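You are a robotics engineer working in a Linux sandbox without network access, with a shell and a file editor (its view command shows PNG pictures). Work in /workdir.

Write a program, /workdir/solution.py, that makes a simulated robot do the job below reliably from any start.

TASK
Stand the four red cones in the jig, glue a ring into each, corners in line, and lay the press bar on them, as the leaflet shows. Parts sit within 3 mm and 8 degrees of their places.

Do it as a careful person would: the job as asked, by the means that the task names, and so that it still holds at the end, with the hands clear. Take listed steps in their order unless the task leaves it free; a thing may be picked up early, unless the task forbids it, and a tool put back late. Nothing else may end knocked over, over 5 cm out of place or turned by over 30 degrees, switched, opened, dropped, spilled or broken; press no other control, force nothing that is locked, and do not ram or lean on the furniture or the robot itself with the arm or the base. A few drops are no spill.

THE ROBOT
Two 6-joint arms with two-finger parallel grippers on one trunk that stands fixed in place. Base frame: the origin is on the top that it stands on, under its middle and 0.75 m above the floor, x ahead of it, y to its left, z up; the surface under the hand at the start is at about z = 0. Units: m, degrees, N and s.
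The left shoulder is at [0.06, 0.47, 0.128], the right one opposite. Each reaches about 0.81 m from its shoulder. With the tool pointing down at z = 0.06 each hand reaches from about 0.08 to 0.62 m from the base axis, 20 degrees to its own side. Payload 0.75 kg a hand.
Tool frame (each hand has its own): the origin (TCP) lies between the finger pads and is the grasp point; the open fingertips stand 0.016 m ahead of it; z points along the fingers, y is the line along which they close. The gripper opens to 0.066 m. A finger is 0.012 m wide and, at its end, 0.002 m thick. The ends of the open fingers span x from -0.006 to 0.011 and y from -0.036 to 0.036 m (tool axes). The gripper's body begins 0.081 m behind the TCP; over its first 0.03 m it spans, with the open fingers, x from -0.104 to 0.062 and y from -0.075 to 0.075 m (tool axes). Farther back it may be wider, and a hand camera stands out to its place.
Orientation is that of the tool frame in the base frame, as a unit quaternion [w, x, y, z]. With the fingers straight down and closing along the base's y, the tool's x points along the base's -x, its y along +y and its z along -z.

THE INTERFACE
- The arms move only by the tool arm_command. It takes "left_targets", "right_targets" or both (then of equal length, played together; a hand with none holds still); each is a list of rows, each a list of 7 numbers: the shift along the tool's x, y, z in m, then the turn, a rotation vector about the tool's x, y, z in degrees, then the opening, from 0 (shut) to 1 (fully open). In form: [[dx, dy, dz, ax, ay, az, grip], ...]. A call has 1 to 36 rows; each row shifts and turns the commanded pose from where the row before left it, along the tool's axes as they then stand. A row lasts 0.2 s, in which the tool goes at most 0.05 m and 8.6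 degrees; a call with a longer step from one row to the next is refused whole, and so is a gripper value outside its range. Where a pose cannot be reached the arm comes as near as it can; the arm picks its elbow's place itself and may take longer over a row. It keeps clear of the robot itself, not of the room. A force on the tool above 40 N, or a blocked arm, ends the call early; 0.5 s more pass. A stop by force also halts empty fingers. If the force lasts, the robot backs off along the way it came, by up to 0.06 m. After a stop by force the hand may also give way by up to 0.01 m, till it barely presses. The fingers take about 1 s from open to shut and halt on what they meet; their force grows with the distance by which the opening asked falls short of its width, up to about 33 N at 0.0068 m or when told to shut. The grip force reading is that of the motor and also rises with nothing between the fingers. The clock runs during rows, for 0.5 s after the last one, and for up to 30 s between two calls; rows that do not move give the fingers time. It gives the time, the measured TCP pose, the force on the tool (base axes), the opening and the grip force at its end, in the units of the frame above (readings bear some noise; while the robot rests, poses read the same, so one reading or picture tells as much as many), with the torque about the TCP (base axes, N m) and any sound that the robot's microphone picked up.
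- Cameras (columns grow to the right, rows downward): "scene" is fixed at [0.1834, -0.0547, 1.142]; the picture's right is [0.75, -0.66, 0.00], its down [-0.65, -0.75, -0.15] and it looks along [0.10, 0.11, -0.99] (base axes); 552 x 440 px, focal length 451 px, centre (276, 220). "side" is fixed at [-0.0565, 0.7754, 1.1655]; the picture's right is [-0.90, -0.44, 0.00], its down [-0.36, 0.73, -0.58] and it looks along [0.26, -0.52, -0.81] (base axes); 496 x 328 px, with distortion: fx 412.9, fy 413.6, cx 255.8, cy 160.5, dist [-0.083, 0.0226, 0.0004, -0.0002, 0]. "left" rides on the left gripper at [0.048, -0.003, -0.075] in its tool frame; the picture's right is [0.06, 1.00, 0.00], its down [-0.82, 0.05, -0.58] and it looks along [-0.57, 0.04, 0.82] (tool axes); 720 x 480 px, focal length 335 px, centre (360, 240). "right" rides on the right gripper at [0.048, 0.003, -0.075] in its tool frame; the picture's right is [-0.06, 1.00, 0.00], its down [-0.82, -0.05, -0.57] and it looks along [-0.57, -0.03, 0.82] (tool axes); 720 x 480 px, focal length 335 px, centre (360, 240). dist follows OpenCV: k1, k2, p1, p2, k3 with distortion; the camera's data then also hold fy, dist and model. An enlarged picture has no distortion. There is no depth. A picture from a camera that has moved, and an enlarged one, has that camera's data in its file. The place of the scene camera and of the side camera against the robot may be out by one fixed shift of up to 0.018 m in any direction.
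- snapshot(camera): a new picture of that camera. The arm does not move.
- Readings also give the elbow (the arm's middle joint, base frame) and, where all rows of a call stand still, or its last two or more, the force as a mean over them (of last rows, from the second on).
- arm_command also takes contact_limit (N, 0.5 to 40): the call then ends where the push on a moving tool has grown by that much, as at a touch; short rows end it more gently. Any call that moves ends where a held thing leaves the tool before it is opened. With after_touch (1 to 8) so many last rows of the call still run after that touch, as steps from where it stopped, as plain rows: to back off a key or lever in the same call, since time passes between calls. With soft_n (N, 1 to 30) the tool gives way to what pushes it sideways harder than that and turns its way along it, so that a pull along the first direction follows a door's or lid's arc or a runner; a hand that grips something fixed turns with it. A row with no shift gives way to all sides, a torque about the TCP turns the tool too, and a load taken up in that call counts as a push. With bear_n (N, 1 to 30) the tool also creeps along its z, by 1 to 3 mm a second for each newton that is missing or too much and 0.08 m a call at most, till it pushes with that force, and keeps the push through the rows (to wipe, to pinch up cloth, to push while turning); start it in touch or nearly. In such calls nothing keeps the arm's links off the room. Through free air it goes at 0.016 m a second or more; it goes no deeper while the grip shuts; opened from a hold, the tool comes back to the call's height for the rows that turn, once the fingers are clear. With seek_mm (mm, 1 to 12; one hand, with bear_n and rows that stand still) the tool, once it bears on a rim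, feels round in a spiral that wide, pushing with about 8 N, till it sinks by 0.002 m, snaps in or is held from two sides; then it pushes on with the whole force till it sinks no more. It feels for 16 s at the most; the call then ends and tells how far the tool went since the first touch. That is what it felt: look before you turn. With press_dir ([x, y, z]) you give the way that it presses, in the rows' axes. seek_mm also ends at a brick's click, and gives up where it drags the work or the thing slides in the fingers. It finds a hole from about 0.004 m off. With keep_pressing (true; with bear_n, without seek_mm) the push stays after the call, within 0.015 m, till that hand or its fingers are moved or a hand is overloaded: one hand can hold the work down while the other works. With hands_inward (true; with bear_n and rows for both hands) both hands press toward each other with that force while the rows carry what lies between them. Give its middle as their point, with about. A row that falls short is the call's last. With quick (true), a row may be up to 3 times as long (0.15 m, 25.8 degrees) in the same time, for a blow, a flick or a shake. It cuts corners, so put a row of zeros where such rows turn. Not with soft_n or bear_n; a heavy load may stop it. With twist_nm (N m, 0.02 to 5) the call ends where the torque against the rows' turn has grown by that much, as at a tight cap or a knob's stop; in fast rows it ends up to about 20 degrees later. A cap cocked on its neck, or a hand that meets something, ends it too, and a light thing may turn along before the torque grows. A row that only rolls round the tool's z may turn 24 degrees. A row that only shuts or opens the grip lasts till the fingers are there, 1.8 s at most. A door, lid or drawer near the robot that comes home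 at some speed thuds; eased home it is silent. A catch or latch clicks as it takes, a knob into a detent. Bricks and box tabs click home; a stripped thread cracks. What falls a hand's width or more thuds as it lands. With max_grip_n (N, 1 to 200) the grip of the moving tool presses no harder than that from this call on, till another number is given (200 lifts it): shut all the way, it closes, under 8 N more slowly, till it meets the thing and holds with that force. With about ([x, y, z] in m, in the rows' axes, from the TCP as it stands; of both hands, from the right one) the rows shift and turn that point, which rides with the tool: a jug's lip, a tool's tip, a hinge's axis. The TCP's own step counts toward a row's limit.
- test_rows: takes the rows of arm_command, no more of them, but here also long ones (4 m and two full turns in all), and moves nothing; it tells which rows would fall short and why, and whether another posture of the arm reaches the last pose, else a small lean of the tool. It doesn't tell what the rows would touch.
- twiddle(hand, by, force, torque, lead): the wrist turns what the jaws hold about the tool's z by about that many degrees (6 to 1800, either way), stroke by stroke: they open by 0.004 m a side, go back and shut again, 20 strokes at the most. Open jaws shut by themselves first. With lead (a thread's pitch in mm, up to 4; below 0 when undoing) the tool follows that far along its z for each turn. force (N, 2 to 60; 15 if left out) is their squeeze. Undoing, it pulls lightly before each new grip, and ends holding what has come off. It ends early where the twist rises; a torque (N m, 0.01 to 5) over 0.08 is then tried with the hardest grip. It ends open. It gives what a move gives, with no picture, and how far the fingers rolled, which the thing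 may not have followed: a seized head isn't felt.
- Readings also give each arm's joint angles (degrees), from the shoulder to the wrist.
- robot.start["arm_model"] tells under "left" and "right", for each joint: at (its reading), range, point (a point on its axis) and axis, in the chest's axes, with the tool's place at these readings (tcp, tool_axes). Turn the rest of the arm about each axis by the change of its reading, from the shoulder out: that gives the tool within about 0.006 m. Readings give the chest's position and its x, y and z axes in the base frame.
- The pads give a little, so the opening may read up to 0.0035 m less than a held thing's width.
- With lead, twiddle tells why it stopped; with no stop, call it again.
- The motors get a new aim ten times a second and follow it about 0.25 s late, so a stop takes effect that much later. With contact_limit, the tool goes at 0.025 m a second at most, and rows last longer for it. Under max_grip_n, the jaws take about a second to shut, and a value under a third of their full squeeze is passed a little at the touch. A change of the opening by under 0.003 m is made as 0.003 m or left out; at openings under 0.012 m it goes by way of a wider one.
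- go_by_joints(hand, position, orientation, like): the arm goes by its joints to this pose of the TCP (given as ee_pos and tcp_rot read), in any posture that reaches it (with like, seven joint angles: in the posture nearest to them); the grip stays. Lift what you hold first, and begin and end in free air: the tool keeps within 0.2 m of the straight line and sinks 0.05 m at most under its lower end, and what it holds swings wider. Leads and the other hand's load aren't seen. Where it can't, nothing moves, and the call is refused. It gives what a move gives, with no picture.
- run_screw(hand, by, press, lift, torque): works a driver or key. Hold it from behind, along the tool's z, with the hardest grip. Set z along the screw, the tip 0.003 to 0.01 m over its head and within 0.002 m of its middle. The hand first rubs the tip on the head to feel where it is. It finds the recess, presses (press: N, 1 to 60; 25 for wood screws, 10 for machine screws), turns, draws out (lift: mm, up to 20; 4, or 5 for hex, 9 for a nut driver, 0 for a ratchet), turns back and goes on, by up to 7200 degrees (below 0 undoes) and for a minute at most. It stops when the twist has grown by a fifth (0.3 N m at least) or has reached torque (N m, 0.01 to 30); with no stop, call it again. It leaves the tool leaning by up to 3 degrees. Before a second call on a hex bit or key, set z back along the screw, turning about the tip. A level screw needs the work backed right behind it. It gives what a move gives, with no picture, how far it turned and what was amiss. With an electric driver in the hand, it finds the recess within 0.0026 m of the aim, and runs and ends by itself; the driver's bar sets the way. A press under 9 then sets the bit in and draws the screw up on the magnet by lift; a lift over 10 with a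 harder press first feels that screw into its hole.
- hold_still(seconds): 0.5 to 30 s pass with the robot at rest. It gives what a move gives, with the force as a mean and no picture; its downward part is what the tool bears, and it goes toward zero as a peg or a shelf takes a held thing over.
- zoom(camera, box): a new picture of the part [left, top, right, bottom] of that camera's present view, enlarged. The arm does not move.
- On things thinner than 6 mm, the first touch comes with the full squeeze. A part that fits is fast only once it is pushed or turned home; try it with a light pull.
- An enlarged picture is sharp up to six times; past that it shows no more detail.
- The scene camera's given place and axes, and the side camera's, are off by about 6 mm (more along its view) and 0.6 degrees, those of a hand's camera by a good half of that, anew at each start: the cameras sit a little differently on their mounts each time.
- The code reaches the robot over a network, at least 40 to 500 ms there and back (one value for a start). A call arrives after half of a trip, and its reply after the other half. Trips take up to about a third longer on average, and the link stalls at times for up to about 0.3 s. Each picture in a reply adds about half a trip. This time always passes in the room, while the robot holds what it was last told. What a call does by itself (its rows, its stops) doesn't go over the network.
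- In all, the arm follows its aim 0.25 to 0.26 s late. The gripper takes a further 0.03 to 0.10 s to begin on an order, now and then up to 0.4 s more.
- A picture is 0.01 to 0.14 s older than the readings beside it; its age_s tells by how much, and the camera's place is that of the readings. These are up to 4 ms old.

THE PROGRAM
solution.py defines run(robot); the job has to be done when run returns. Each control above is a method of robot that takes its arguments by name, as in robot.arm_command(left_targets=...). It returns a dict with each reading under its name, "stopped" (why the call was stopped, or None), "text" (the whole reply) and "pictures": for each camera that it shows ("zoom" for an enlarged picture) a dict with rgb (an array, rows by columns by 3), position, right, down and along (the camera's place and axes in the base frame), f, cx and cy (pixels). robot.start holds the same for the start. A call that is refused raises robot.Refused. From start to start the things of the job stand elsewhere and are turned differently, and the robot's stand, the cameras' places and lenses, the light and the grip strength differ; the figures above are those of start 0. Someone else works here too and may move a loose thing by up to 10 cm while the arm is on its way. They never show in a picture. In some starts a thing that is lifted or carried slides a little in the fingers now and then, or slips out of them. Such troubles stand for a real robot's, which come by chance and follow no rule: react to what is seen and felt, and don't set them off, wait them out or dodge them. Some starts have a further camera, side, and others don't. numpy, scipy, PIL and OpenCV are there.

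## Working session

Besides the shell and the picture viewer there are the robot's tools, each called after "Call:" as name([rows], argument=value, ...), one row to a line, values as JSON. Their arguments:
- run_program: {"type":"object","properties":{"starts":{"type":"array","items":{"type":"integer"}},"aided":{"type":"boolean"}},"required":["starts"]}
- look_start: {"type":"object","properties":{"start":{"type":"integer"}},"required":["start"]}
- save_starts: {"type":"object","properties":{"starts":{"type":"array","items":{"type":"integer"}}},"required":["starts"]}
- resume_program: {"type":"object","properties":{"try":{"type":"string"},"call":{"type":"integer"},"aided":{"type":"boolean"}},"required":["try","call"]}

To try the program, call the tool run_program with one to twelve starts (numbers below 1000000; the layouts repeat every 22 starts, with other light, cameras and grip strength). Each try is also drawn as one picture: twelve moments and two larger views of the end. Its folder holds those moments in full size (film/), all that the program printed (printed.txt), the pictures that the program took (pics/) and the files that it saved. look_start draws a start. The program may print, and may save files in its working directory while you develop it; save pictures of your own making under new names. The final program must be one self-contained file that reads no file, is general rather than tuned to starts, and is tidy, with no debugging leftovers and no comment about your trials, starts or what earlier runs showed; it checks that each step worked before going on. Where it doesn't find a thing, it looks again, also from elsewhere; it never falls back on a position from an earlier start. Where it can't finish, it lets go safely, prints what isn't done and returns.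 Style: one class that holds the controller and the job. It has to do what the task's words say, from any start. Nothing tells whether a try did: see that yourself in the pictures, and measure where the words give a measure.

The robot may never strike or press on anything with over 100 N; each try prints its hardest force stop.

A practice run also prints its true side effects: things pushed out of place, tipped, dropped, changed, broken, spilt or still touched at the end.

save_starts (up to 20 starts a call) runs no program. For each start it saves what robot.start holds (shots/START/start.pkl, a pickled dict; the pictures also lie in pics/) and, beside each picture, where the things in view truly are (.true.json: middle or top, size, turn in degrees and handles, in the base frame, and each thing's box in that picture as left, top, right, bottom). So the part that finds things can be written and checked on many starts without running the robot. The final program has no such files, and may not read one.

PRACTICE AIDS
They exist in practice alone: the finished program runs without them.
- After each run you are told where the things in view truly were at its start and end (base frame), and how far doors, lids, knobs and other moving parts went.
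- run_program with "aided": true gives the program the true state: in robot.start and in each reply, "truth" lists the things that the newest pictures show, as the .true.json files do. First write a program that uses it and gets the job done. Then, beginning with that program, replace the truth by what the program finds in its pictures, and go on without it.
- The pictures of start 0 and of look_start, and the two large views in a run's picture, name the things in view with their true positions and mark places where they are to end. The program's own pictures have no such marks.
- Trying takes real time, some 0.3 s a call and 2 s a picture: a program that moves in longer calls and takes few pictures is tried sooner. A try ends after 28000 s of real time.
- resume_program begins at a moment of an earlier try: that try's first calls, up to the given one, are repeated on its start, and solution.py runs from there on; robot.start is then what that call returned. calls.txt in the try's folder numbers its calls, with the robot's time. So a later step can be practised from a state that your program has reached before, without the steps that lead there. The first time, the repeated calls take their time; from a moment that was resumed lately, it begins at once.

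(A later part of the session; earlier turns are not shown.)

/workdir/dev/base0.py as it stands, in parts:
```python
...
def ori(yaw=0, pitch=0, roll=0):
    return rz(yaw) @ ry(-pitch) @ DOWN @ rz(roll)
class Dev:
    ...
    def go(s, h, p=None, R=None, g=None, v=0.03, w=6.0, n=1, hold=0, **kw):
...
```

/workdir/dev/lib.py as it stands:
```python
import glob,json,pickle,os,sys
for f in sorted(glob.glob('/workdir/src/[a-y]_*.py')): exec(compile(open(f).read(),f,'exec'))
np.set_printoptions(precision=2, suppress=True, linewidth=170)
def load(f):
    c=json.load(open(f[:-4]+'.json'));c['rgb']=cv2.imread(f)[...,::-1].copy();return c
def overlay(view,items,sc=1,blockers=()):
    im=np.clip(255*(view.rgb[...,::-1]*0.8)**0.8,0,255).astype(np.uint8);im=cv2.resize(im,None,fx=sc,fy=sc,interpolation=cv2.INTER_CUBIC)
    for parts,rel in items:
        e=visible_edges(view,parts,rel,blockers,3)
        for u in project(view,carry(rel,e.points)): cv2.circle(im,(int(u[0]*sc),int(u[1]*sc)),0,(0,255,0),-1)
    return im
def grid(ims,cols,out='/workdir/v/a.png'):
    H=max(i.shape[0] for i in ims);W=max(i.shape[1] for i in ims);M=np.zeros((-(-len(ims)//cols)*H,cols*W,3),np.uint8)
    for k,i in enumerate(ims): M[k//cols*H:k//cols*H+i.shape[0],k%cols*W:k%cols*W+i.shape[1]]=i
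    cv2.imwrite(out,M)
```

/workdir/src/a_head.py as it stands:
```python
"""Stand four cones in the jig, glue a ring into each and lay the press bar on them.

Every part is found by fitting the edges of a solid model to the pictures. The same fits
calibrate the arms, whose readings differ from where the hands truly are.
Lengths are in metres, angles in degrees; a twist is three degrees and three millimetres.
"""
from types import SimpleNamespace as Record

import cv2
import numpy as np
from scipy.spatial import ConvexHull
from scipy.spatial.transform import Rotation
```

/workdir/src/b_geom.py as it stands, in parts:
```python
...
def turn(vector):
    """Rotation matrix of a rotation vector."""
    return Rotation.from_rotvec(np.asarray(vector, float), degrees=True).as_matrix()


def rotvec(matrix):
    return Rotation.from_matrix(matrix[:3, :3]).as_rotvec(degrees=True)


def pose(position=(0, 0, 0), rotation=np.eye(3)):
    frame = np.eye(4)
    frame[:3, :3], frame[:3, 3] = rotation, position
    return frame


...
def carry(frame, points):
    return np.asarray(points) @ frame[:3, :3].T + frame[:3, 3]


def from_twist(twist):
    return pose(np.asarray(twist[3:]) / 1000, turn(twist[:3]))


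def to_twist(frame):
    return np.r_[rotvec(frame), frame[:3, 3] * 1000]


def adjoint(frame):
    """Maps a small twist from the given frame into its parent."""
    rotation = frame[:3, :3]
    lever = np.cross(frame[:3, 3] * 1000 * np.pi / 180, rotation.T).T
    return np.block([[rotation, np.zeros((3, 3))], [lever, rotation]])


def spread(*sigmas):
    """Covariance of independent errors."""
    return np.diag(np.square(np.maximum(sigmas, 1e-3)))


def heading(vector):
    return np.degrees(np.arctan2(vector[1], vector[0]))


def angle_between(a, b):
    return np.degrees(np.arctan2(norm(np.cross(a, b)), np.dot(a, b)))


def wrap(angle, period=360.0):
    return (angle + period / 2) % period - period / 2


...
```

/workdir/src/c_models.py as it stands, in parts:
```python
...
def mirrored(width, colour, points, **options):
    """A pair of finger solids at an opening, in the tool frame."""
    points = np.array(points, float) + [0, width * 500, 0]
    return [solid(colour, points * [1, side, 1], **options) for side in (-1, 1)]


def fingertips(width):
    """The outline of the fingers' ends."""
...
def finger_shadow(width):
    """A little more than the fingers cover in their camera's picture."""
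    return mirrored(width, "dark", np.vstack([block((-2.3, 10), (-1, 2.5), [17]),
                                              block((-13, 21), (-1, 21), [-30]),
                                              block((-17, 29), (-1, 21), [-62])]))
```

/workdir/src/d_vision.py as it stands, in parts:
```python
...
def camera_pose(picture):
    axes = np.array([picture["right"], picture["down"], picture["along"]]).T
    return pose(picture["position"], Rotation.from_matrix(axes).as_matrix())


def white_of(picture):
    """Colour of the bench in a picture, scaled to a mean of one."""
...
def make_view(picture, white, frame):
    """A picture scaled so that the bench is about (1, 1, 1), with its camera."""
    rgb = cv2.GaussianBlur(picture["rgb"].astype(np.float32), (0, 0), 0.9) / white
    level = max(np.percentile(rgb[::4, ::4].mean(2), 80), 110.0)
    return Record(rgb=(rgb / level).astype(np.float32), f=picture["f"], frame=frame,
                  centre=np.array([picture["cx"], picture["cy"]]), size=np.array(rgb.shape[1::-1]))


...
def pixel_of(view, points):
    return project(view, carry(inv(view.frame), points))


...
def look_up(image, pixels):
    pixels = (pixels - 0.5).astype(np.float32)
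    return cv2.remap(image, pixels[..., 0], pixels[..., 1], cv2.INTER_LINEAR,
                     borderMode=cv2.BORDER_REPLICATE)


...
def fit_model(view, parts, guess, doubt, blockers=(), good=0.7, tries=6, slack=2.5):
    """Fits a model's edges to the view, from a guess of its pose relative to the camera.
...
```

Call:
run_program(starts=[4,5,2])

```text
start 4: the program ran to its end; ended at 99 s after 60 calls; force stops 0; side effects: none; picture: runs/007_start4/film.png
truly, at the start (base frame, m): red cone middle [0.27, 0.284, 0.018], turned 95.0 degrees; cream ring middle [0.13, -0.001, 0.008], turned -94.0 degrees; red cone middle [0.27, 0.396, 0.018], turned 86.0 degrees; cream ring middle [0.151, -0.349, 0.008], turned 12.0 degrees; red cone middle [0.4, 0.286, 0.018], turned 84.0 degrees; cream ring middle [0.25, -0.361, 0.008], turned 41.0 degrees; red cone middle [0.4, 0.394, 0.018], turned 93.0 degrees; cream ring middle [0.337, -0.492, 0.008], turned 22.0 degrees; press bar middle [0.412, -0.024, 0.024], turned -96.0 degrees; gel glue bottle middle [0.447, -0.332, 0.054], turned -122.0 degrees
truly, at the end (base frame, m): red cone middle [0.27, 0.284, 0.018], turned 95.0 degrees; cream ring middle [0.13, -0.001, 0.008], turned -94.0 degrees; red cone middle [0.27, 0.396, 0.018], turned 86.0 degrees; cream ring middle [0.151, -0.349, 0.008], turned 12.0 degrees; red cone middle [0.4, 0.286, 0.018], turned 84.0 degrees; cream ring middle [0.25, -0.361, 0.008], turned 41.0 degrees; red cone middle [0.4, 0.394, 0.018], turned 93.0 degrees; cream ring middle [0.337, -0.492, 0.008], turned 22.0 degrees; press bar middle [0.412, -0.024, 0.024], turned -96.0 degrees; gel glue bottle middle [0.447, -0.332, 0.054], turned -122.0 degrees

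start 5: the program ran to its end; ended at 89 s after 60 calls; force stops 0; side effects: none; picture: runs/007_start5/film.png
truly, at the start (base frame, m): red cone middle [0.27, 0.284, 0.018], turned 95.0 degrees; cream ring middle [0.442, -0.372, 0.008], turned -110.0 degrees; red cone middle [0.27, 0.396, 0.018], turned 86.0 degrees; cream ring middle [0.137, -0.335, 0.008], turned 98.0 degrees; red cone middle [0.4, 0.286, 0.018], turned 84.0 degrees; cream ring middle [0.255, -0.361, 0.008], turned -62.0 degrees; red cone middle [0.4, 0.394, 0.018], turned 93.0 degrees; cream ring middle [0.35, -0.548, 0.008], turned -20.0 degrees; press bar middle [0.421, -0.013, 0.024], turned -90.0 degrees; gel glue bottle middle [0.4, -0.274, 0.054], turned -92.0 degrees; brown roof middle [0.323, 0.756, 0.05], turned -60.0 degrees
truly, at the end (base frame, m): red cone middle [0.27, 0.284, 0.018], turned 95.0 degrees; cream ring middle [0.442, -0.372, 0.008], turned -110.0 degrees; red cone middle [0.27, 0.396, 0.018], turned 86.0 degrees; cream ring middle [0.137, -0.335, 0.008], turned 98.0 degrees; red cone middle [0.4, 0.286, 0.018], turned 84.0 degrees; cream ring middle [0.255, -0.361, 0.008], turned -62.0 degrees; red cone middle [0.4, 0.394, 0.018], turned 93.0 degrees; cream ring middle [0.35, -0.548, 0.008], turned -20.0 degrees; press bar middle [0.421, -0.013, 0.024], turned -90.0 degrees; gel glue bottle middle [0.4, -0.274, 0.054], turned -92.0 degrees; brown roof middle [0.323, 0.756, 0.05], turned -60.0 degrees

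start 2: the program ran to its end; ended at 73 s after 60 calls; force stops 0; side effects: none; picture: runs/007_start2/film.png
truly, at the start (base frame, m): red cone middle [0.27, 0.284, 0.018], turned 95.0 degrees; cream ring middle [0.206, -0.421, 0.008], turned 2.0 degrees; red cone middle [0.27, 0.396, 0.018], turned 86.0 degrees; cream ring middle [0.283, -0.504, 0.008], turned 176.0 degrees; red cone middle [0.4, 0.286, 0.018], turned 84.0 degrees; cream ring middle [0.14, -0.294, 0.008], turned -39.0 degrees; red cone middle [0.4, 0.394, 0.018], turned 93.0 degrees; cream ring middle [0.308, -0.352, 0.008], turned -145.0 degrees; press bar middle [0.404, -0.023, 0.024], turned 90.0 degrees; gel glue bottle middle [0.435, -0.333, 0.054], turned -107.0 degrees
truly, at the end (base frame, m): red cone middle [0.27, 0.284, 0.018], turned 95.0 degrees; cream ring middle [0.206, -0.421, 0.008], turned 2.0 degrees; red cone middle [0.27, 0.396, 0.018], turned 86.0 degrees; cream ring middle [0.283, -0.504, 0.008], turned 176.0 degrees; red cone middle [0.4, 0.286, 0.018], turned 84.0 degrees; cream ring middle [0.14, -0.294, 0.008], turned -39.0 degrees; red cone middle [0.4, 0.394, 0.018], turned 93.0 degrees; cream ring middle [0.308, -0.352, 0.008], turned -145.0 degrees; press bar middle [0.404, -0.023, 0.024], turned 90.0 degrees; gel glue bottle middle [0.435, -0.333, 0.054], turned -107.0 degrees; brown roof middle [0.323, 0.756, 0.05], turned -60.0 degrees; grey battlement middle [0.228, 0.775, 0.029], turned -90.0 degrees
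```

```bash
cd /workdir; cat > src/e_arm.py <<'E'
# ---------------------------------------------------------------- arm kinematics

SIDE = {"left": 1, "right": -1}
SHOULDER = {hand: np.array([0.06, 0.47 * side, 0.128]) for hand, side in SIDE.items()}
AXES = np.array([Z, Y, Y, Z, Y, Z])
LINKS = np.array([[0, 0, 0], [0.06, 0, 0.3], [0, 0, 0], [0, 0, 0.3], [0, 0, 0], [0, 0, 0.1997]])
LOWEST = np.array([-175, -104, 2, -175, -105, -175])
HIGHEST = np.array([175, 70, 178, 175, 126, 175])
CAMERA_MOUNT = {"left": pose((0.048, -0.003, -0.0743), turn((-28.09, -26.47, 83.63))),
                "right": pose((0.048, 0.003, -0.0743), turn((-26.9, -28.55, 90.22)))}


def joint_signs(hand):
    """The left arm's readings are mirrored."""
    return np.where(AXES[:, 2] > 0, -SIDE[hand], 1)


def chain(hand, joints):
    """The frame of each joint, turned, and last the tool's."""
    frames, frame = [], pose(SHOULDER[hand])
    for rotation, link in zip(turn(AXES * np.asarray(joints)[:, None]), LINKS):
        frames.append(frame @ pose(rotation=rotation))
        frame = frames[-1] @ pose(link)
    return frames + [frame]


def solve_arm(hand, tool, near):
    """Joint angles for a tool pose, with the wrist nearest to those given; None out of reach."""
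    wrist = tool[:3, 3] - LINKS[5, 2] * tool[:3, 2] - SHOULDER[hand]
    upper, fore, distance = norm(LINKS[1]), LINKS[3, 2], norm(wrist)
    if not 0.08 < distance < upper + fore - 0.002:
        return None
    opening = np.degrees(np.arccos((upper ** 2 + distance ** 2 - fore ** 2) / (2 * upper * distance)))
    bend = np.degrees(np.arccos((distance ** 2 - upper ** 2 - fore ** 2) / (2 * upper * fore)))
    crook = angle_between(LINKS[1], Z)
    arm = [heading(wrist), angle_between(wrist, Z) - opening - crook, bend + crook]
    rest = (turn(arm[0] * Z) @ turn((arm[1] + arm[2]) * Y)).T @ tool[:3, :3]
    twist, pitch = heading(rest[:, 2]), angle_between(rest[:, 2], Z)
    roll = heading((turn(twist * Z) @ turn(pitch * Y)).T @ rest[:, 0])
    options = np.array([arm + [twist, pitch, roll], arm + [twist + 180, -pitch, roll + 180]])
    options = near + wrap(options - near)
    return options[abs(options - near).sum(1).argmin()]


E
cat > dev/an4.py <<'E'
exec(open('/workdir/dev/lib.py').read())
def qR(q): return Rotation.from_quat([q[1], q[2], q[3], q[0]]).as_matrix()
OUT={}
for st in (4,5,2):
    d=f'runs/007_start{st}/';S=pickle.load(open(d+'start.pkl','rb'));D=pickle.load(open(d+'data.pkl','rb'))
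    W={c:white_of(S['pictures'][c]) for c in ('scene','left','right')};mount={}
    for h in SIDE:
        ad=adjoint(CAMERA_MOUNT[h]);r=fit_model(make_view(S['pictures'][h],W[h],None),fingertips(.0659),inv(CAMERA_MOUNT[h]),ad@spread(.25,.25,.25,2.7,2.7,2.7)@ad.T,good=.9)
        mount[h]=inv(r.relative);print(h,r.share,to_twist(inv(CAMERA_MOUNT[h])@mount[h]))
    v=make_view(S['pictures']['scene'],W['scene'],camera_pose(S['pictures']['scene']))
    r=fit_model(v,JIG,inv(v.frame)@pose((.28,-.02,0)),spread(.5,.5,3,20,20,5));J=v.frame@r.relative;print('jig',to_twist(J),r.share)
    J=pose([*J[:2,3],0],turn(heading(J[:,0])*Z));o=[]
    for h,rd,p in D:
        v=make_view(p,W[h],camera_pose(p))
        if h=='scene':
            r=fit_model(v,JIG,inv(v.frame)@J,spread(.7,.7,1,5,5,15));print('zoom',to_twist(v.frame@r.relative),r.share,np.sqrt(np.diag(inv(r.information))));continue
        T=pose(rd[h+'_ee_pos'],qR(rd[h+'_tcp_rot']));q=np.delete(rd[h+'_joint angles'],2)*joint_signs(h)
        ad=adjoint(inv(J)@T);C=ad@spread(2,2,3,5,5,5)@ad.T+spread(0,0,.6,10,10,1)
        r=fit_model(v,JIG,inv(T@mount[h])@J,C,[(finger_shadow(.0659),inv(mount[h]))])
        Tt=J@inv(r.relative)@inv(mount[h]);ad=adjoint(inv(Tt)@J);cov=ad@inv(r.information+1e-6*np.eye(6))@ad.T
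        o.append((h,T,q,Tt,cov,r.share))
        if st==4: print(h[0],q,'fk',norm(to_twist(inv(T)@chain(h,q)[-1])).round(1),'err',rotvec(Tt@inv(T)),(Tt-T)[:3,3]*1e3,round(r.share,2),np.sqrt(np.diag(cov)).max().round(2))
    OUT[st]=o;print([round(x[-1],2) for x in o])
pickle.dump(OUT,open('dev/cal.pkl','wb'))
E
time python3 dev/an4.py
```

```text
left 0.9329896907216495 [-0.05  0.06  0.34  0.1   3.3   0.86]
right 0.8829268292682927 [0.02 0.   0.01 0.72 1.03 2.9 ]
jig [  0.06   0.17  -0.56 286.25 -21.62   2.28] 0.8872180451127819
zoom [  0.35   0.44  -0.44 286.41 -21.66   4.21] 0.8260869565217391 [0.18 0.17 0.1  0.5  0.3  1.76]
zoom [  0.64   0.45  -0.5  286.37 -21.61   4.36] 0.7892271662763466 [0.18 0.16 0.09 0.48 0.32 1.68]
r [55.8  0.1 92.3 -0.5 88.6 55.9] fk 0.6 err [-1.94  0.35  2.49] [4.8  3.4  0.76] 0.78 0.65
r [67.1 21.7 63.  -0.8 96.1 47.6] fk 0.5 err [-2.34 -0.2   2.3 ] [ 6.51  3.79 -0.63] 0.81 0.75
r [74.2 35.9 42.5 -8.9 90.7 33.6] fk 0.7 err [-1.84 -0.62  2.26] [ 9.42  1.1  -2.53] 0.83 0.87
r [ 85.   -1.  107.  -39.5  57.1  71.5] fk 0.6 err [-3.09 -2.29  1.01] [10.06  2.5  -0.96] 0.76 0.96
r [ 56.6   7.7  80.5  -0.7  92.7 -33.3] fk 0.5 err [-2.11  0.83  2.44] [4.52 2.52 2.61] 0.81 0.96
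r [ 59.   19.1  72.2  10.4  67.6 -28.1] fk 0.3 err [-1.31 -0.18  2.66] [ 5.91  2.39 -4.29] 0.84 1.09
r [ 55.9  21.3  63.9 -10.4  98.4 -75.1] fk 0.8 err [-2.46  1.64  2.14] [5.39 2.18 0.9 ] 0.82 0.69
r [56.2  1.4 90.8 -0.6 88.8 56.1] fk 0.4 err [-2.09  0.56  2.39] [4.91 3.04 0.91] 0.8 0.61
r [ 60.    4.5  88.2  -0.7  88.  110.1] fk 0.5 err [-2.61  0.34  2.29] [ 5.77  3.83 -0.07] 0.86 0.74
r [ 43.9  16.9  74.8  13.7 109.3  36.3] fk 0.8 err [-0.84  1.53  2.67] [5.43 4.95 4.22] 0.82 0.85
r [ 82.   -7.5 109.7 -29.9  69.3  75.4] fk 0.4 err [-3.21 -1.37  1.52] [ 8.89  2.37 -0.16] 0.72 0.56
r [ 42.  -22.3 123.1  16.3  53.8 -34.7] fk 0.9 err [-1.96 -0.19  2.91] [ 1.85  4.06 -1.56] 0.78 0.96
r [ 62.7  25.2  40.7  -0.7 115.    2.2] fk 0.4 err [-2.06  0.25  2.19] [3.75 2.36 3.05] 0.75 1.52
r [57.   1.7 90.4 -0.6 88.9 56.4] fk 0.6 err [-2.04  0.37  2.47] [4.83 2.85 0.7 ] 0.79 0.61
l [-59.4   7.   82.6   0.2  91.2 -59.1] fk 0.7 err [-0.6   2.34  4.73] [ 4.2  12.2   1.98] 0.87 0.54
l [-69.1  33.2  43.1   0.4 104.7 -49.4] fk 0.6 err [0.23 2.27 4.27] [ 5.49 12.55  1.23] 0.87 0.59
l [-73.   48.6  16.7   6.1 108.2 -39. ] fk 0.6 err [-0.22  2.46  3.87] [ 5.46 13.3   1.41] 0.87 0.72
l [-87.2   1.9  97.8  33.3  69.5 -73.5] fk 0.6 err [-1.92  3.12  4.82] [ 8.01 17.16 -1.95] 0.83 0.68
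l [-58.1   6.8  79.8  -2.9  99.   23.5] fk 0.6 err [-0.08  2.48  4.44] [ 4.33 12.42  3.3 ] 0.86 0.55
l [-59.2  17.8  72.7 -10.5  71.8  18.5] fk 0.4 err [-0.56  4.38  4.18] [ 5.24 13.21  4.97] 0.89 1.17
l [-56.   20.   64.9   6.4 104.8  67.5] fk 0.3 err [-0.4   2.    4.49] [ 5.07 12.35  1.92] 0.88 0.52
l [-58.3   1.2  88.4  -3.1  96.4 -66.6] fk 0.7 err [-0.22  1.96  4.55] [ 3.7  12.18  1.91] 0.87 0.9
l [ -61.7    4.3   85.9   -3.3   95.3 -119.9] fk 0.5 err [0.19 1.9  4.57] [ 4.27 12.28  1.9 ] 0.9 0.99
l [-43.7  12.9  80.1 -19.1 111.6 -45.5] fk 0.3 err [0.83 2.16 3.7 ] [ 6.45 11.04  5.56] 0.85 1.16
l [-84.8  -4.  100.4  24.2  81.8 -80.3] fk 0.5 err [-1.28  2.11  5.05] [ 4.15 15.79 -1.19] 0.83 1.01
l [-50.4 -26.5 121.5  -8.9  61.4  13.4] fk 0.5 err [-1.81  4.24  4.2 ] [ 5.19 10.8  -0.33] 0.85 0.84
l [-61.8  31.2  28.6  -3.9 125.7 -11.8] fk 0.5 err [0.25 2.17 3.51] [ 6.31 13.97  3.75] 0.89 0.94
l [-59.    1.1  88.2  -3.   96.5 -66.5] fk 0.6 err [-0.17  1.92  4.63] [ 3.96 12.26  1.82] 0.88 0.94
[0.78, 0.81, 0.83, 0.76, 0.81, 0.84, 0.82, 0.8, 0.86, 0.82, 0.72, 0.78, 0.75, 0.79, 0.87, 0.87, 0.87, 0.83, 0.86, 0.89, 0.88, 0.87, 0.9, 0.85, 0.83, 0.85, 0.89, 0.88]
left 0.9887005649717514 [ 0.02  0.06  0.07  3.26 -1.04 -5.53]
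right 0.8932038834951457 [-0.07 -0.08 -0.21  0.12  1.96  3.32]
jig [  0.02   0.09  -0.27 281.9  -12.3    0.32] 0.9111969111969112
zoom [  0.25   0.13  -0.12 283.62 -11.86  -2.41] 0.8729792147806005 [0.18 0.17 0.08 0.51 0.4  1.74]
zoom [  0.52   0.16  -0.23 283.73 -12.03  -2.7 ] 0.863080684596577 [0.17 0.18 0.09 0.47 0.21 1.57]
[0.76, 0.78, 0.78, 0.75, 0.76, 0.76, 0.8, 0.76, 0.85, 0.8, 0.71, 0.7, 0.73, 0.78, 0.86, 0.89, 0.78, 0.82, 0.88, 0.89, 0.89, 0.87, 0.88, 0.75, 0.82, 0.89, 0.87, 0.85]
left 0.896551724137931 [ 0.16  0.45 -0.03  5.96 -3.2   1.93]
right 0.8603603603603603 [ 0.11 -0.12 -0.24 -0.14 -0.89  7.26]
jig [ -0.     0.09   0.04 284.83 -21.17   1.15] 0.8949416342412452
zoom [ -0.25   0.22  -0.01 284.93 -21.82   3.46] 0.7741176470588236 [0.23 0.17 0.1  0.67 0.54 2.29]
zoom [  0.24   0.04   0.   286.02 -21.24   0.42] 0.8615023474178404 [0.18 0.18 0.09 0.46 0.2  1.55]
[0.77, 0.8, 0.78, 0.78, 0.75, 0.81, 0.76, 0.75, 0.83, 0.84, 0.71, 0.7, 0.7, 0.76, 0.85, 0.85, 0.81, 0.82, 0.86, 0.85, 0.87, 0.86, 0.84, 0.87, 0.82, 0.88, 0.85, 0.86]
real	0m11.261s
user	0m10.788s
sys	0m0.542s
```

```bash
cd /workdir; cat > dev/an5.py <<'E'
exec(open('/workdir/dev/lib.py').read())
from scipy.optimize import least_squares
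O=pickle.load(open('dev/cal.pkl','rb'))
def torques(h,q):
    F=chain(h,q);pts=[(1,carry(F[1],[.01,0,.2]),.8),(2,carry(F[2],[0,0,.1]),.33),(3,carry(F[3],[0,0,.26]),.42),(5,carry(F[5],[-.01,0,.07]),.6)]
    return np.array([sum(np.cross(p-F[j][:3,3],-Z*9.81*m)@(F[j][:3,:3]@AXES[j]) for k,p,m in pts if k>=j) for j in range(6)])
def model(h,q,x,use):
    t=torques(h,q);dq=x[:6].copy()
    if 'c' in use: dq+=x[6:12]*t
    if 'b' in use: dq+=x[12:18]*np.tanh(t/.05)
    T=chain(h,q+dq)[-1]
    if 't' in use: T=T@from_twist(x[18:24])
    B=pose(SHOULDER[h]);e=x[24:30]*([1,1,0,1,1,1] if 'B' in use else [0,0,0,1,1,0])
    return B@from_twist(e)@inv(B)@T
for use in ['','c','cb','ct','cB','cbtB']:
  print('==',use)
  for st,o in O.items():
    for h in SIDE:
        oo=[a for a in o if a[0]==h]
        def raw(x): return np.array([to_twist(inv(model(h,q,x,use))@Tt@inv(T)@chain(h,q)[-1]) for _,T,q,Tt,c,s in oo])
        Ws=[inv(np.linalg.cholesky(c+spread(.1,.1,.1,.3,.3,.3))) for _,T,q,Tt,c,s in oo]
        s=least_squares(lambda x:np.r_[np.concatenate([w@r for w,r in zip(Ws,raw(x))]),x/np.r_[[3]*6,[1]*6,[.5]*6,[.4]*3,[1.5]*3,[1]*3,[15]*3]],np.zeros(30),loss='soft_l1',max_nfev=15)
        print(st,h[0],round(s.cost),raw(s.x).std(0),'off',s.x[:6],'c',s.x[7:11] if 'c' in use else '','b',s.x[13:17] if 'b' in use else '',s.x[18:24] if 't' in use else '',s.x[24:30] if 'B' in use else s.x[27:29])
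E
time python3 dev/an5.py
```

```text
== 
4 l 32 [0.23 0.17 0.09 0.52 0.49 0.94] off [ 0.28 -0.33  0.07 -2.36  0.96 -4.44] c  b   [11.61 12.05]
4 r 45 [0.27 0.31 0.17 0.68 0.82 1.42] off [-0.25 -0.18  0.15 -0.6   2.   -2.76] c  b   [ 6.61 11.13]
5 l 38 [0.39 0.29 0.17 0.71 1.37 1.08] off [-0.41 -0.14  0.25  0.83  1.5  -2.94] c  b   [ 6.58 17.03]
5 r 49 [0.4  0.35 0.15 0.76 1.21 1.55] off [-0.42 -0.22 -0.07  0.79 -0.64  2.54] c  b   [-5.11 17.33]
2 l 34 [0.24 0.24 0.09 0.59 0.65 0.89] off [-0.23 -0.03 -0.04  0.94  0.07 -0.51] c  b   [1.26 8.05]
2 r 67 [0.32 0.35 0.18 0.56 1.18 1.6 ] off [-0.64  0.21 -0.38  2.1  -0.08 -2.67] c  b   [-0.29  7.99]
== c
4 l 80 [0.38 0.19 0.14 1.37 1.36 1.19] off [ 1.35 -0.92  0.39 -2.08  1.03 -3.42] c [ 0.08 -0.04  1.17  0.44] b   [4.01 6.66]
4 r 41 [0.28 0.31 0.15 0.7  0.8  1.34] off [-0.27 -0.13 -0.27 -0.53  1.94 -2.79] c [ 0.01  0.11 -0.93  0.03] b   [ 6.22 10.5 ]
5 l 38 [0.4  0.29 0.16 0.79 1.33 1.09] off [-0.41 -0.29  0.17  0.82  1.47 -2.94] c [ 0.02  0.05 -0.24  0.1 ] b   [ 6.74 16.83]
5 r 176 [0.49 0.34 0.27 3.45 2.34 2.02] off [ 0.75  2.77 -0.46  1.14 -0.09  3.69] c [-0.19 -0.7  -1.07 -0.03] b   [-0.51  2.37]
2 l 32 [0.24 0.24 0.08 0.68 0.68 0.87] off [-0.24 -0.17 -0.08  0.91  0.   -0.53] c [ 0.02  0.04 -0.51  0.08] b   [1.45 8.16]
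2 r 60 [0.36 0.38 0.17 0.57 1.09 1.51] off [-0.72  0.26 -1.31  2.2  -0.2  -2.74] c [ 0.01  0.27 -1.06  0.67] b   [-1.01  7.53]
== cb
4 l 134 [0.57 0.25 0.22 2.55 1.87 1.36] off [ 1.93 -1.01  0.36 -1.91  1.02 -2.88] c [ 0.15  0.07  0.46 -0.02] b [-0.7   0.22  0.26  0.04]  [0.66 2.01]
4 r 51 [0.38 0.32 0.18 0.73 1.08 1.37] off [-0.58  1.12 -2.23 -0.45  2.04 -3.07] c [-0.05  0.6  -1.    0.89] b [-0.19 -0.57 -0.19 -0.06]  [2.17 7.92]
5 l 159 [0.64 0.38 0.22 3.69 1.96 1.81] off [ 0.89 -1.8   0.93  1.38  1.23 -1.73] c [ 0.27  0.25  0.91 -0.18] b [-1.4   0.62  0.13  0.05]  [0.26 2.99]
5 r 45 [0.43 0.34 0.13 0.73 1.18 1.45] off [-0.59 -0.09 -1.44  0.9  -0.65  2.37] c [-0.01  0.36 -0.06 -0.38] b [ 0.13 -0.04 -0.12  0.03]  [-6.55 16.69]
2 l 76 [0.24 0.25 0.09 1.98 0.95 1.1 ] off [ 0.22 -1.02  0.28  1.14 -0.13 -0.1 ] c [0.17 0.23 0.3  0.07] b [-0.88  0.23  0.01  0.  ]  [-0.04  1.12]
2 r 59 [0.35 0.39 0.19 0.52 1.17 1.48] off [-0.76  0.61 -1.63  2.28 -0.11 -2.79] c [-0.    0.35 -0.67  0.81] b [-0.11 -0.17 -0.1  -0.07]  [-1.55  6.53]
== ct
4 l 120 [0.46 0.16 0.18 2.4  1.82 1.32] off [ 1.92 -1.19  0.48 -1.97  1.21 -1.67] c [ 0.11  0.01  1.27 -0.29] b  [ 0.36 -0.11 -1.18  0.47  0.81 -0.66] [0.98 2.44]
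4 r 33 [0.23 0.26 0.12 0.61 0.89 1.16] off [-0.49  0.11 -0.08 -0.59  2.14 -4.19] c [ 0.03  0.   -0.75 -0.76] b  [-0.19 -0.35  1.19  0.37  0.17 -1.43] [ 4.9  11.26]
5 l 174 [0.6  0.29 0.21 3.99 1.84 1.91] off [ 1.1  -2.53  0.51  1.27  1.81 -0.85] c [ 0.22  0.44  0.48 -0.19] b  [ 0.44 -0.44 -0.7   0.47  0.83 -0.28] [-0.04  1.45]
5 r 34 [0.35 0.3  0.1  0.61 1.19 1.4 ] off [-0.56  0.04  0.34  0.87 -0.63  2.32] c [-0.01 -0.12 -0.83 -0.79] b  [-0.2  -0.28  0.1   0.68  0.58 -1.62] [-5.34 17.24]
2 l 47 [0.11 0.19 0.09 1.45 0.67 1.12] off [ 0.13 -1.12  0.53  1.13  0.23 -0.12] c [ 0.11  0.06  0.77 -0.06] b  [ 0.31 -0.41 -0.06  0.8   0.64 -0.48] [0.15 1.98]
2 r 37 [0.27 0.3  0.13 0.58 1.19 1.49] off [-0.74  0.08  1.99  2.08  0.01 -2.88] c [ 0.04 -0.68 -0.48  0.02] b  [-0.35 -0.44  0.11  1.05  0.48 -1.31] [-0.01  9.29]
== cB
4 l 108 [0.34 0.2  0.17 2.1  1.6  1.5 ] off [ 1.63 -1.4   0.47 -1.4   1.07 -2.92] c [0.14 0.05 1.6  0.08] b   [-0.6   0.74 -0.    0.83  2.29 -0.5 ]
4 r 41 [0.35 0.29 0.14 0.62 0.93 1.26] off [-0.37  0.9  -1.5  -0.33  1.83 -2.86] c [-0.05  0.33 -1.73  0.03] b   [ 0.01 -0.36  0.    4.52  7.73  1.15]
5 l 32 [0.43 0.26 0.15 0.58 1.35 0.98] off [-0.45  0.47  0.33  0.62  1.29 -3.02] c [-0.01  0.01 -0.26  0.17] b   [-0.29 -0.49  0.    7.38 18.04  1.22]
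5 r 159 [0.43 0.34 0.23 3.17 1.96 1.7 ] off [ 0.44  2.3  -0.71  1.56 -0.24  3.39] c [-0.18 -0.57 -1.44  0.11] b   [-0.63 -0.49 -0.   -0.64  2.72  0.46]
2 l 72 [0.16 0.23 0.08 1.82 0.79 1.12] off [ 0.17 -1.06  0.32  1.27 -0.02 -0.15] c [ 0.17  0.25  0.41 -0.02] b   [-0.78 -0.08  0.   -0.05  1.11 -0.23]
2 r 54 [0.39 0.33 0.14 0.53 1.06 1.38] off [-0.61  1.08 -1.47  2.33 -0.28 -2.59] c [-0.    0.32 -0.81  0.62] b   [ 0.48 -0.71  0.   -0.19  6.63 -0.01]
== cbtB
4 l 16 [0.15 0.12 0.07 0.48 0.44 0.91] off [ 0.27 -0.06  0.85 -2.24  1.1  -4.39] c [ 0.01 -0.22  0.22 -0.3 ] b [-0.    0.02 -0.06  0.01] [ 0.2  -0.06 -0.04  0.26 -0.22 -0.93] [-0.44 -0.05  0.   11.98 11.1  -1.16]
4 r 71 [0.42 0.28 0.18 1.25 1.84 1.87] off [-0.53  1.37 -0.75 -0.24  2.11 -1.79] c [-0.17 -0.21 -1.32  0.44] b [ 0.99 -0.46 -0.1  -0.04] [ 0.03 -0.12 -1.24 -0.3   0.68 -0.19] [-0.16 -0.35 -0.    0.69  2.51  0.77]
5 l 147 [0.49 0.36 0.23 3.5  1.87 1.93] off [ 0.74 -1.31  0.62  1.79  1.61 -1.03] c [ 0.27  0.35  0.59 -0.22] b [-1.13  0.5   0.33  0.17] [ 0.29 -0.62 -0.81  0.15  0.73 -0.25] [-0.86  0.4  -0.    0.09  1.54 -0.12]
5 r 39 [0.37 0.3  0.1  0.89 1.31 1.38] off [-0.38  1.39 -1.31  0.92 -0.63  3.03] c [-0.04  0.28 -0.61 -0.59] b [-0.12  0.08  0.04 -0.03] [-0.14 -0.21 -0.43  0.5   0.7  -0.23] [ 0.73 -0.41 -0.   -4.63 14.81  1.47]
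2 l 42 [0.11 0.19 0.1  1.21 0.65 1.07] off [ 0.06 -0.54  0.64  1.25  0.3  -0.16] c [ 0.1  -0.12  0.82 -0.29] b [-0.27  0.4   0.06  0.11] [ 0.27 -0.51 -0.07  0.65  0.5  -0.36] [-0.3   0.08 -0.    0.12  2.1  -0.26]
2 r 29 [0.28 0.25 0.11 0.5  1.06 1.31] off [-0.8   0.88  0.16  2.26  0.   -2.8 ] c [ 0.01 -0.14  0.09 -0.64] b [ 0.02  0.   -0.09  0.02] [-0.44 -0.29  0.    0.58  0.29 -1.24] [ 0.43 -0.71  0.   -0.14  8.65 -0.75]
real	1m47.714s
user	1m47.470s
sys	0m0.083s
```

```bash
cd /workdir; cat > dev/e5.py <<'E'
def run(robot):
    d = Dev(robot); out=[]
    for h,p,o in (('right',[0.28,-0.1,0.22],(50,0)),('left',[0.28,0.2,0.2],(-30,45))):
        d.go(h,p,ori(*o)); q0=solve_arm(h,pose(*d.cmd[h]),np.array([0,0,90,0,60,0.]))
        for a in [0,.4,.8,1.2,1.6,2,1.6,1.2,.8,.4,0,-.4,-.8,-1.2,-.8,-.4,0,1.5,1.5,-1.5,-1.5,5,-5]:
            T=chain(h,q0+a*np.array([1,.6,-1,1,1,1]))[-1]
            d.go(h,T[:3,3],T[:3,:3]); qm=solve_arm(h,pose(*d.pose(h)),q0)
            out.append(f"{h[0]} {a:5.1f} {(qm-q0-a*np.array([1,.6,-1,1,1,1])).round(2)} {d.last[h+'_wrist_force']}")
    open('hy.txt','w').write('\n'.join(out))
E
cat src/a_head.py src/b_geom.py src/e_arm.py dev/base0.py dev/e5.py > solution.py
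```

```text
(no output)
```

Call:
run_program(starts=[2])

```text
start 2: the program ran to its end; ended at 45 s after 48 calls; force stops 0; side effects: none; picture: runs/008_start2/film.png
truly, at the start (base frame, m): red cone middle [0.27, 0.284, 0.018], turned 95.0 degrees; cream ring middle [0.206, -0.421, 0.008], turned 2.0 degrees; red cone middle [0.27, 0.396, 0.018], turned 86.0 degrees; cream ring middle [0.283, -0.504, 0.008], turned 176.0 degrees; red cone middle [0.4, 0.286, 0.018], turned 84.0 degrees; cream ring middle [0.14, -0.294, 0.008], turned -39.0 degrees; red cone middle [0.4, 0.394, 0.018], turned 93.0 degrees; cream ring middle [0.308, -0.352, 0.008], turned -145.0 degrees; press bar middle [0.404, -0.023, 0.024], turned 90.0 degrees; gel glue bottle middle [0.435, -0.333, 0.054], turned -107.0 degrees
truly, at the end (base frame, m): red cone middle [0.27, 0.284, 0.018], turned 95.0 degrees; cream ring middle [0.206, -0.421, 0.008], turned 2.0 degrees; red cone middle [0.27, 0.396, 0.018], turned 86.0 degrees; cream ring middle [0.283, -0.504, 0.008], turned 176.0 degrees; red cone middle [0.4, 0.286, 0.018], turned 84.0 degrees; cream ring middle [0.14, -0.294, 0.008], turned -39.0 degrees; red cone middle [0.4, 0.394, 0.018], turned 93.0 degrees; cream ring middle [0.308, -0.352, 0.008], turned -145.0 degrees; press bar middle [0.404, -0.023, 0.024], turned 90.0 degrees; gel glue bottle middle [0.435, -0.333, 0.054], turned -107.0 degrees; leaflet middle [0.608, -0.101, 0.133], turned -85.0 degrees
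```

```bash
cd /workdir; d=$(ls -d runs/* | tail -1); cat $d/hy.txt
```

```text
r   0.0 [-0.25  0.6   0.19 -0.69  0.23  0.54] [-2.8, -6.4, -3.5]
r   0.4 [-0.09  0.38  0.49 -1.08 -0.08  0.23] [-1.7, -5.7, -2.1]
r   0.8 [-0.07  0.54  0.2  -1.12  0.12 -0.14] [-2.6, -5.8, -2.6]
r   1.2 [-0.11  0.49  0.43 -0.9  -0.04 -0.15] [-3.3, -6.4, -3.5]
r   1.6 [-0.06  0.57  0.19 -1.01  0.26  0.03] [-3.2, -8.2, -3.5]
r   2.0 [-0.03  0.5   0.35 -0.83 -0.07  0.14] [-3.5, -8.0, -3.1]
r   1.6 [ 0.45  0.82 -0.16 -0.69 -0.01  0.71] [1.4, 1.4, 0.6]
r   1.2 [ 0.73  0.99 -0.48 -0.76  0.15  0.85] [2.4, 5.7, 2.7]
r   0.8 [ 0.61  1.23 -0.75 -0.37  0.42  0.73] [2.3, 3.5, 2.3]
r   0.4 [ 0.67  1.53 -0.53 -0.67  0.36  0.61] [3.8, 8.4, 1.6]
r   0.0 [ 0.65  1.7  -0.8  -0.6   0.64  0.57] [2.0, 4.7, 0.5]
r  -0.4 [ 0.62  1.73 -0.94 -0.57  0.67  0.41] [3.4, 7.2, 2.7]
r  -0.8 [ 0.66  1.57 -0.81 -0.69  0.59  0.55] [4.5, 7.8, 3.0]
r  -1.2 [ 0.47  1.5  -0.54 -0.71  0.2   0.46] [4.0, 6.9, 2.6]
r  -0.8 [ 0.09  1.19  0.01 -0.98 -0.09 -0.02] [1.8, 2.6, 0.2]
r  -0.4 [-0.15  0.93  0.39 -0.94 -0.2  -0.25] [0.6, 0.0, -0.9]
r   0.0 [-0.15  0.73  0.57 -0.91  0.01 -0.14] [-2.4, -5.2, -3.2]
r   1.5 [-0.03  0.54  0.06 -0.83  0.41 -0.04] [-2.5, -7.0, -2.9]
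r   1.5 [ 0.01  0.63 -0.08 -0.76  0.56  0.  ] [-4.3, -7.1, -3.5]
r  -1.5 [ 0.63  1.89 -0.99 -0.76  0.53  0.66] [4.3, 7.4, 2.9]
r  -1.5 [ 0.59  1.72 -0.78 -0.73  0.33  0.63] [3.9, 7.1, 2.1]
r   5.0 [ 0.13  0.23  0.78 -1.05 -0.11  0.02] [-3.0, -6.8, -4.1]
r  -5.0 [ 0.3   1.6  -1.05 -0.31  0.99  0.48] [3.6, 6.7, 2.4]
l   0.0 [ 0.43 -0.15 -0.23  0.42  0.19  0.23] [0.9, 0.0, 3.2]
l   0.4 [-0.07 -0.15  0.16  0.11  0.3  -0.26] [-2.0, 1.3, -1.1]
l   0.8 [-0.2  -0.27  0.51 -0.13 -0.08 -0.1 ] [-1.2, 3.3, -1.3]
l   1.2 [-0.3   0.04  0.6   0.67  0.06 -0.38] [-1.5, 3.5, -1.1]
l   1.6 [-0.31  0.04  0.48  0.44  0.39 -0.44] [-2.8, 2.7, -1.6]
l   2.0 [-0.05 -0.23  0.76  0.03 -0.14 -0.29] [-1.9, 2.1, -1.8]
l   1.6 [ 0.27 -0.03  0.32  0.29  0.04  0.08] [-1.0, -1.2, -0.6]
l   1.2 [ 0.41  0.24 -0.04  0.47  0.16  0.35] [1.1, -0.5, 0.5]
l   0.8 [ 0.32  0.49 -0.27  0.59  0.22  0.24] [2.4, -3.1, 0.9]
l   0.4 [ 0.17  0.73 -0.28  0.66  0.33  0.06] [2.9, -3.3, 1.2]
l   0.0 [ 0.38  0.77 -0.4   0.51  0.37  0.19] [2.7, -3.9, 1.6]
l  -0.4 [ 0.33  0.63 -0.5   0.29  0.56  0.32] [2.7, -3.9, 1.1]
l  -0.8 [ 0.19  0.65 -0.37  0.51  0.7   0.24] [3.2, -3.4, 0.7]
l  -1.2 [-0.03  0.49 -0.05  0.96  0.36 -0.44] [2.8, -2.6, 1.5]
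l  -0.8 [-0.17  0.2   0.36  0.31 -0.18 -0.35] [0.2, -1.1, -1.5]
l  -0.4 [-0.27  0.04  0.57  0.27  0.27 -0.5 ] [-1.4, 2.0, -1.4]
l   0.0 [-0.05 -0.33  0.86  0.2  -0.14 -0.26] [-1.7, 3.3, -2.1]
l   1.5 [-0.37 -0.2   0.76  0.2  -0.1  -0.37] [-3.6, 2.2, -1.4]
l   1.5 [-0.44 -0.15  0.7   0.39  0.05 -0.53] [-1.9, 3.2, -2.0]
l  -1.5 [ 0.22  0.85 -0.5   0.73  0.7   0.12] [1.2, -3.7, 0.8]
l  -1.5 [ 0.24  0.56 -0.31  0.29  0.32  0.18] [1.1, -4.0, 0.6]
l   5.0 [-0.26 -0.3   0.58  0.06  0.32 -0.54] [-1.1, 3.0, -1.9]
l  -5.0 [-0.06  0.67 -0.12  1.36  0.38 -0.8 ] [2.3, -3.8, 1.8]
```

```bash
cd /workdir; cat > dev/rect.py <<'E'
exec(open('/workdir/dev/lib.py').read())
ims=[]
for st in (4,15,18,7,13,19):
    p=load(f'shots/{st}/pics/000_scene.png');v=make_view(p,white_of(p),camera_pose(p))
    xs=np.arange(.8,-.15,-.003);ys=np.arange(.65,-.85,-.003)
    P=np.dstack([*np.meshgrid(ys,xs)][::-1]+[np.zeros((len(xs),len(ys)))])
    im=np.clip(look_up(v.rgb,pixel_of(v,P))[...,::-1]*200,0,255).astype(np.uint8).copy()
    for y in (-.6,-.65,-.7): cv2.line(im,(int((.65-y)/.003),0),(int((.65-y)/.003),400),(0,0,255),1)
    for x in (0,.5,.6): cv2.line(im,(0,int((.8-x)/.003)),(500,int((.8-x)/.003)),(255,0,0),1)
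    cv2.putText(im,str(st),(5,20),0,.7,(0,255,255),2);ims.append(im)
grid(ims,3)
def qR(q): return Rotation.from_quat([q[1], q[2], q[3], q[0]]).as_matrix()
for h in SIDE:
    A=[to_twist(inv(pose(rd[h+'_ee_pos'],qR(rd[h+'_tcp_rot'])))@camera_pose(p)) for st in (4,5,2) for hh,rd,p in pickle.load(open(f'runs/007_start{st}/data.pkl','rb')) if hh==h]
    print(np.mean(A,0),np.std(A,0))
    A=[to_twist(inv(chain(h,np.delete(rd[h+'_joint angles'],2)*joint_signs(h))[-1])@pose(rd[h+'_ee_pos'],qR(rd[h+'_tcp_rot']))) for st in (4,5,2) for hh,rd,p in pickle.load(open(f'runs/007_start{st}/data.pkl','rb')) if hh==h]
    print(np.mean(A,0),np.std(A,0))
for st in range(22):
    L=[t for f in glob.glob(f'shots/{st}/pics/*true.json')+glob.glob(f'shots/{st+22}/pics/*true.json') for t in json.load(open(f))['things'] if t['name']=='leaflet']
    if L: print(st,L[0])
E
python3 dev/rect.py
```

```text
[-28.08 -26.52  83.64  47.8   -3.15 -74.66] [0.07 0.11 0.06 0.61 0.48 0.37]
[-0.01 -0.04 -0.05  0.16  0.23 -0.08] [0.06 0.05 0.05 0.31 0.31 0.27]
[-26.86 -28.58  90.22  47.95   2.85 -74.15] [0.08 0.09 0.06 0.27 0.27 0.21]
[-0.01 -0.04  0.05  0.16 -0.14 -0.11] [0.07 0.06 0.05 0.27 0.32 0.28]
18 {'name': 'leaflet', 'centre': [0.503, -0.162, 0.133], 'size': [0.42, 0.193, 0.265], 'yaw': -96.0, 'tilt': 0, 'foot_top_z': [0.0, 0.265], 'box': [155, 84, 215, 196]}
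```

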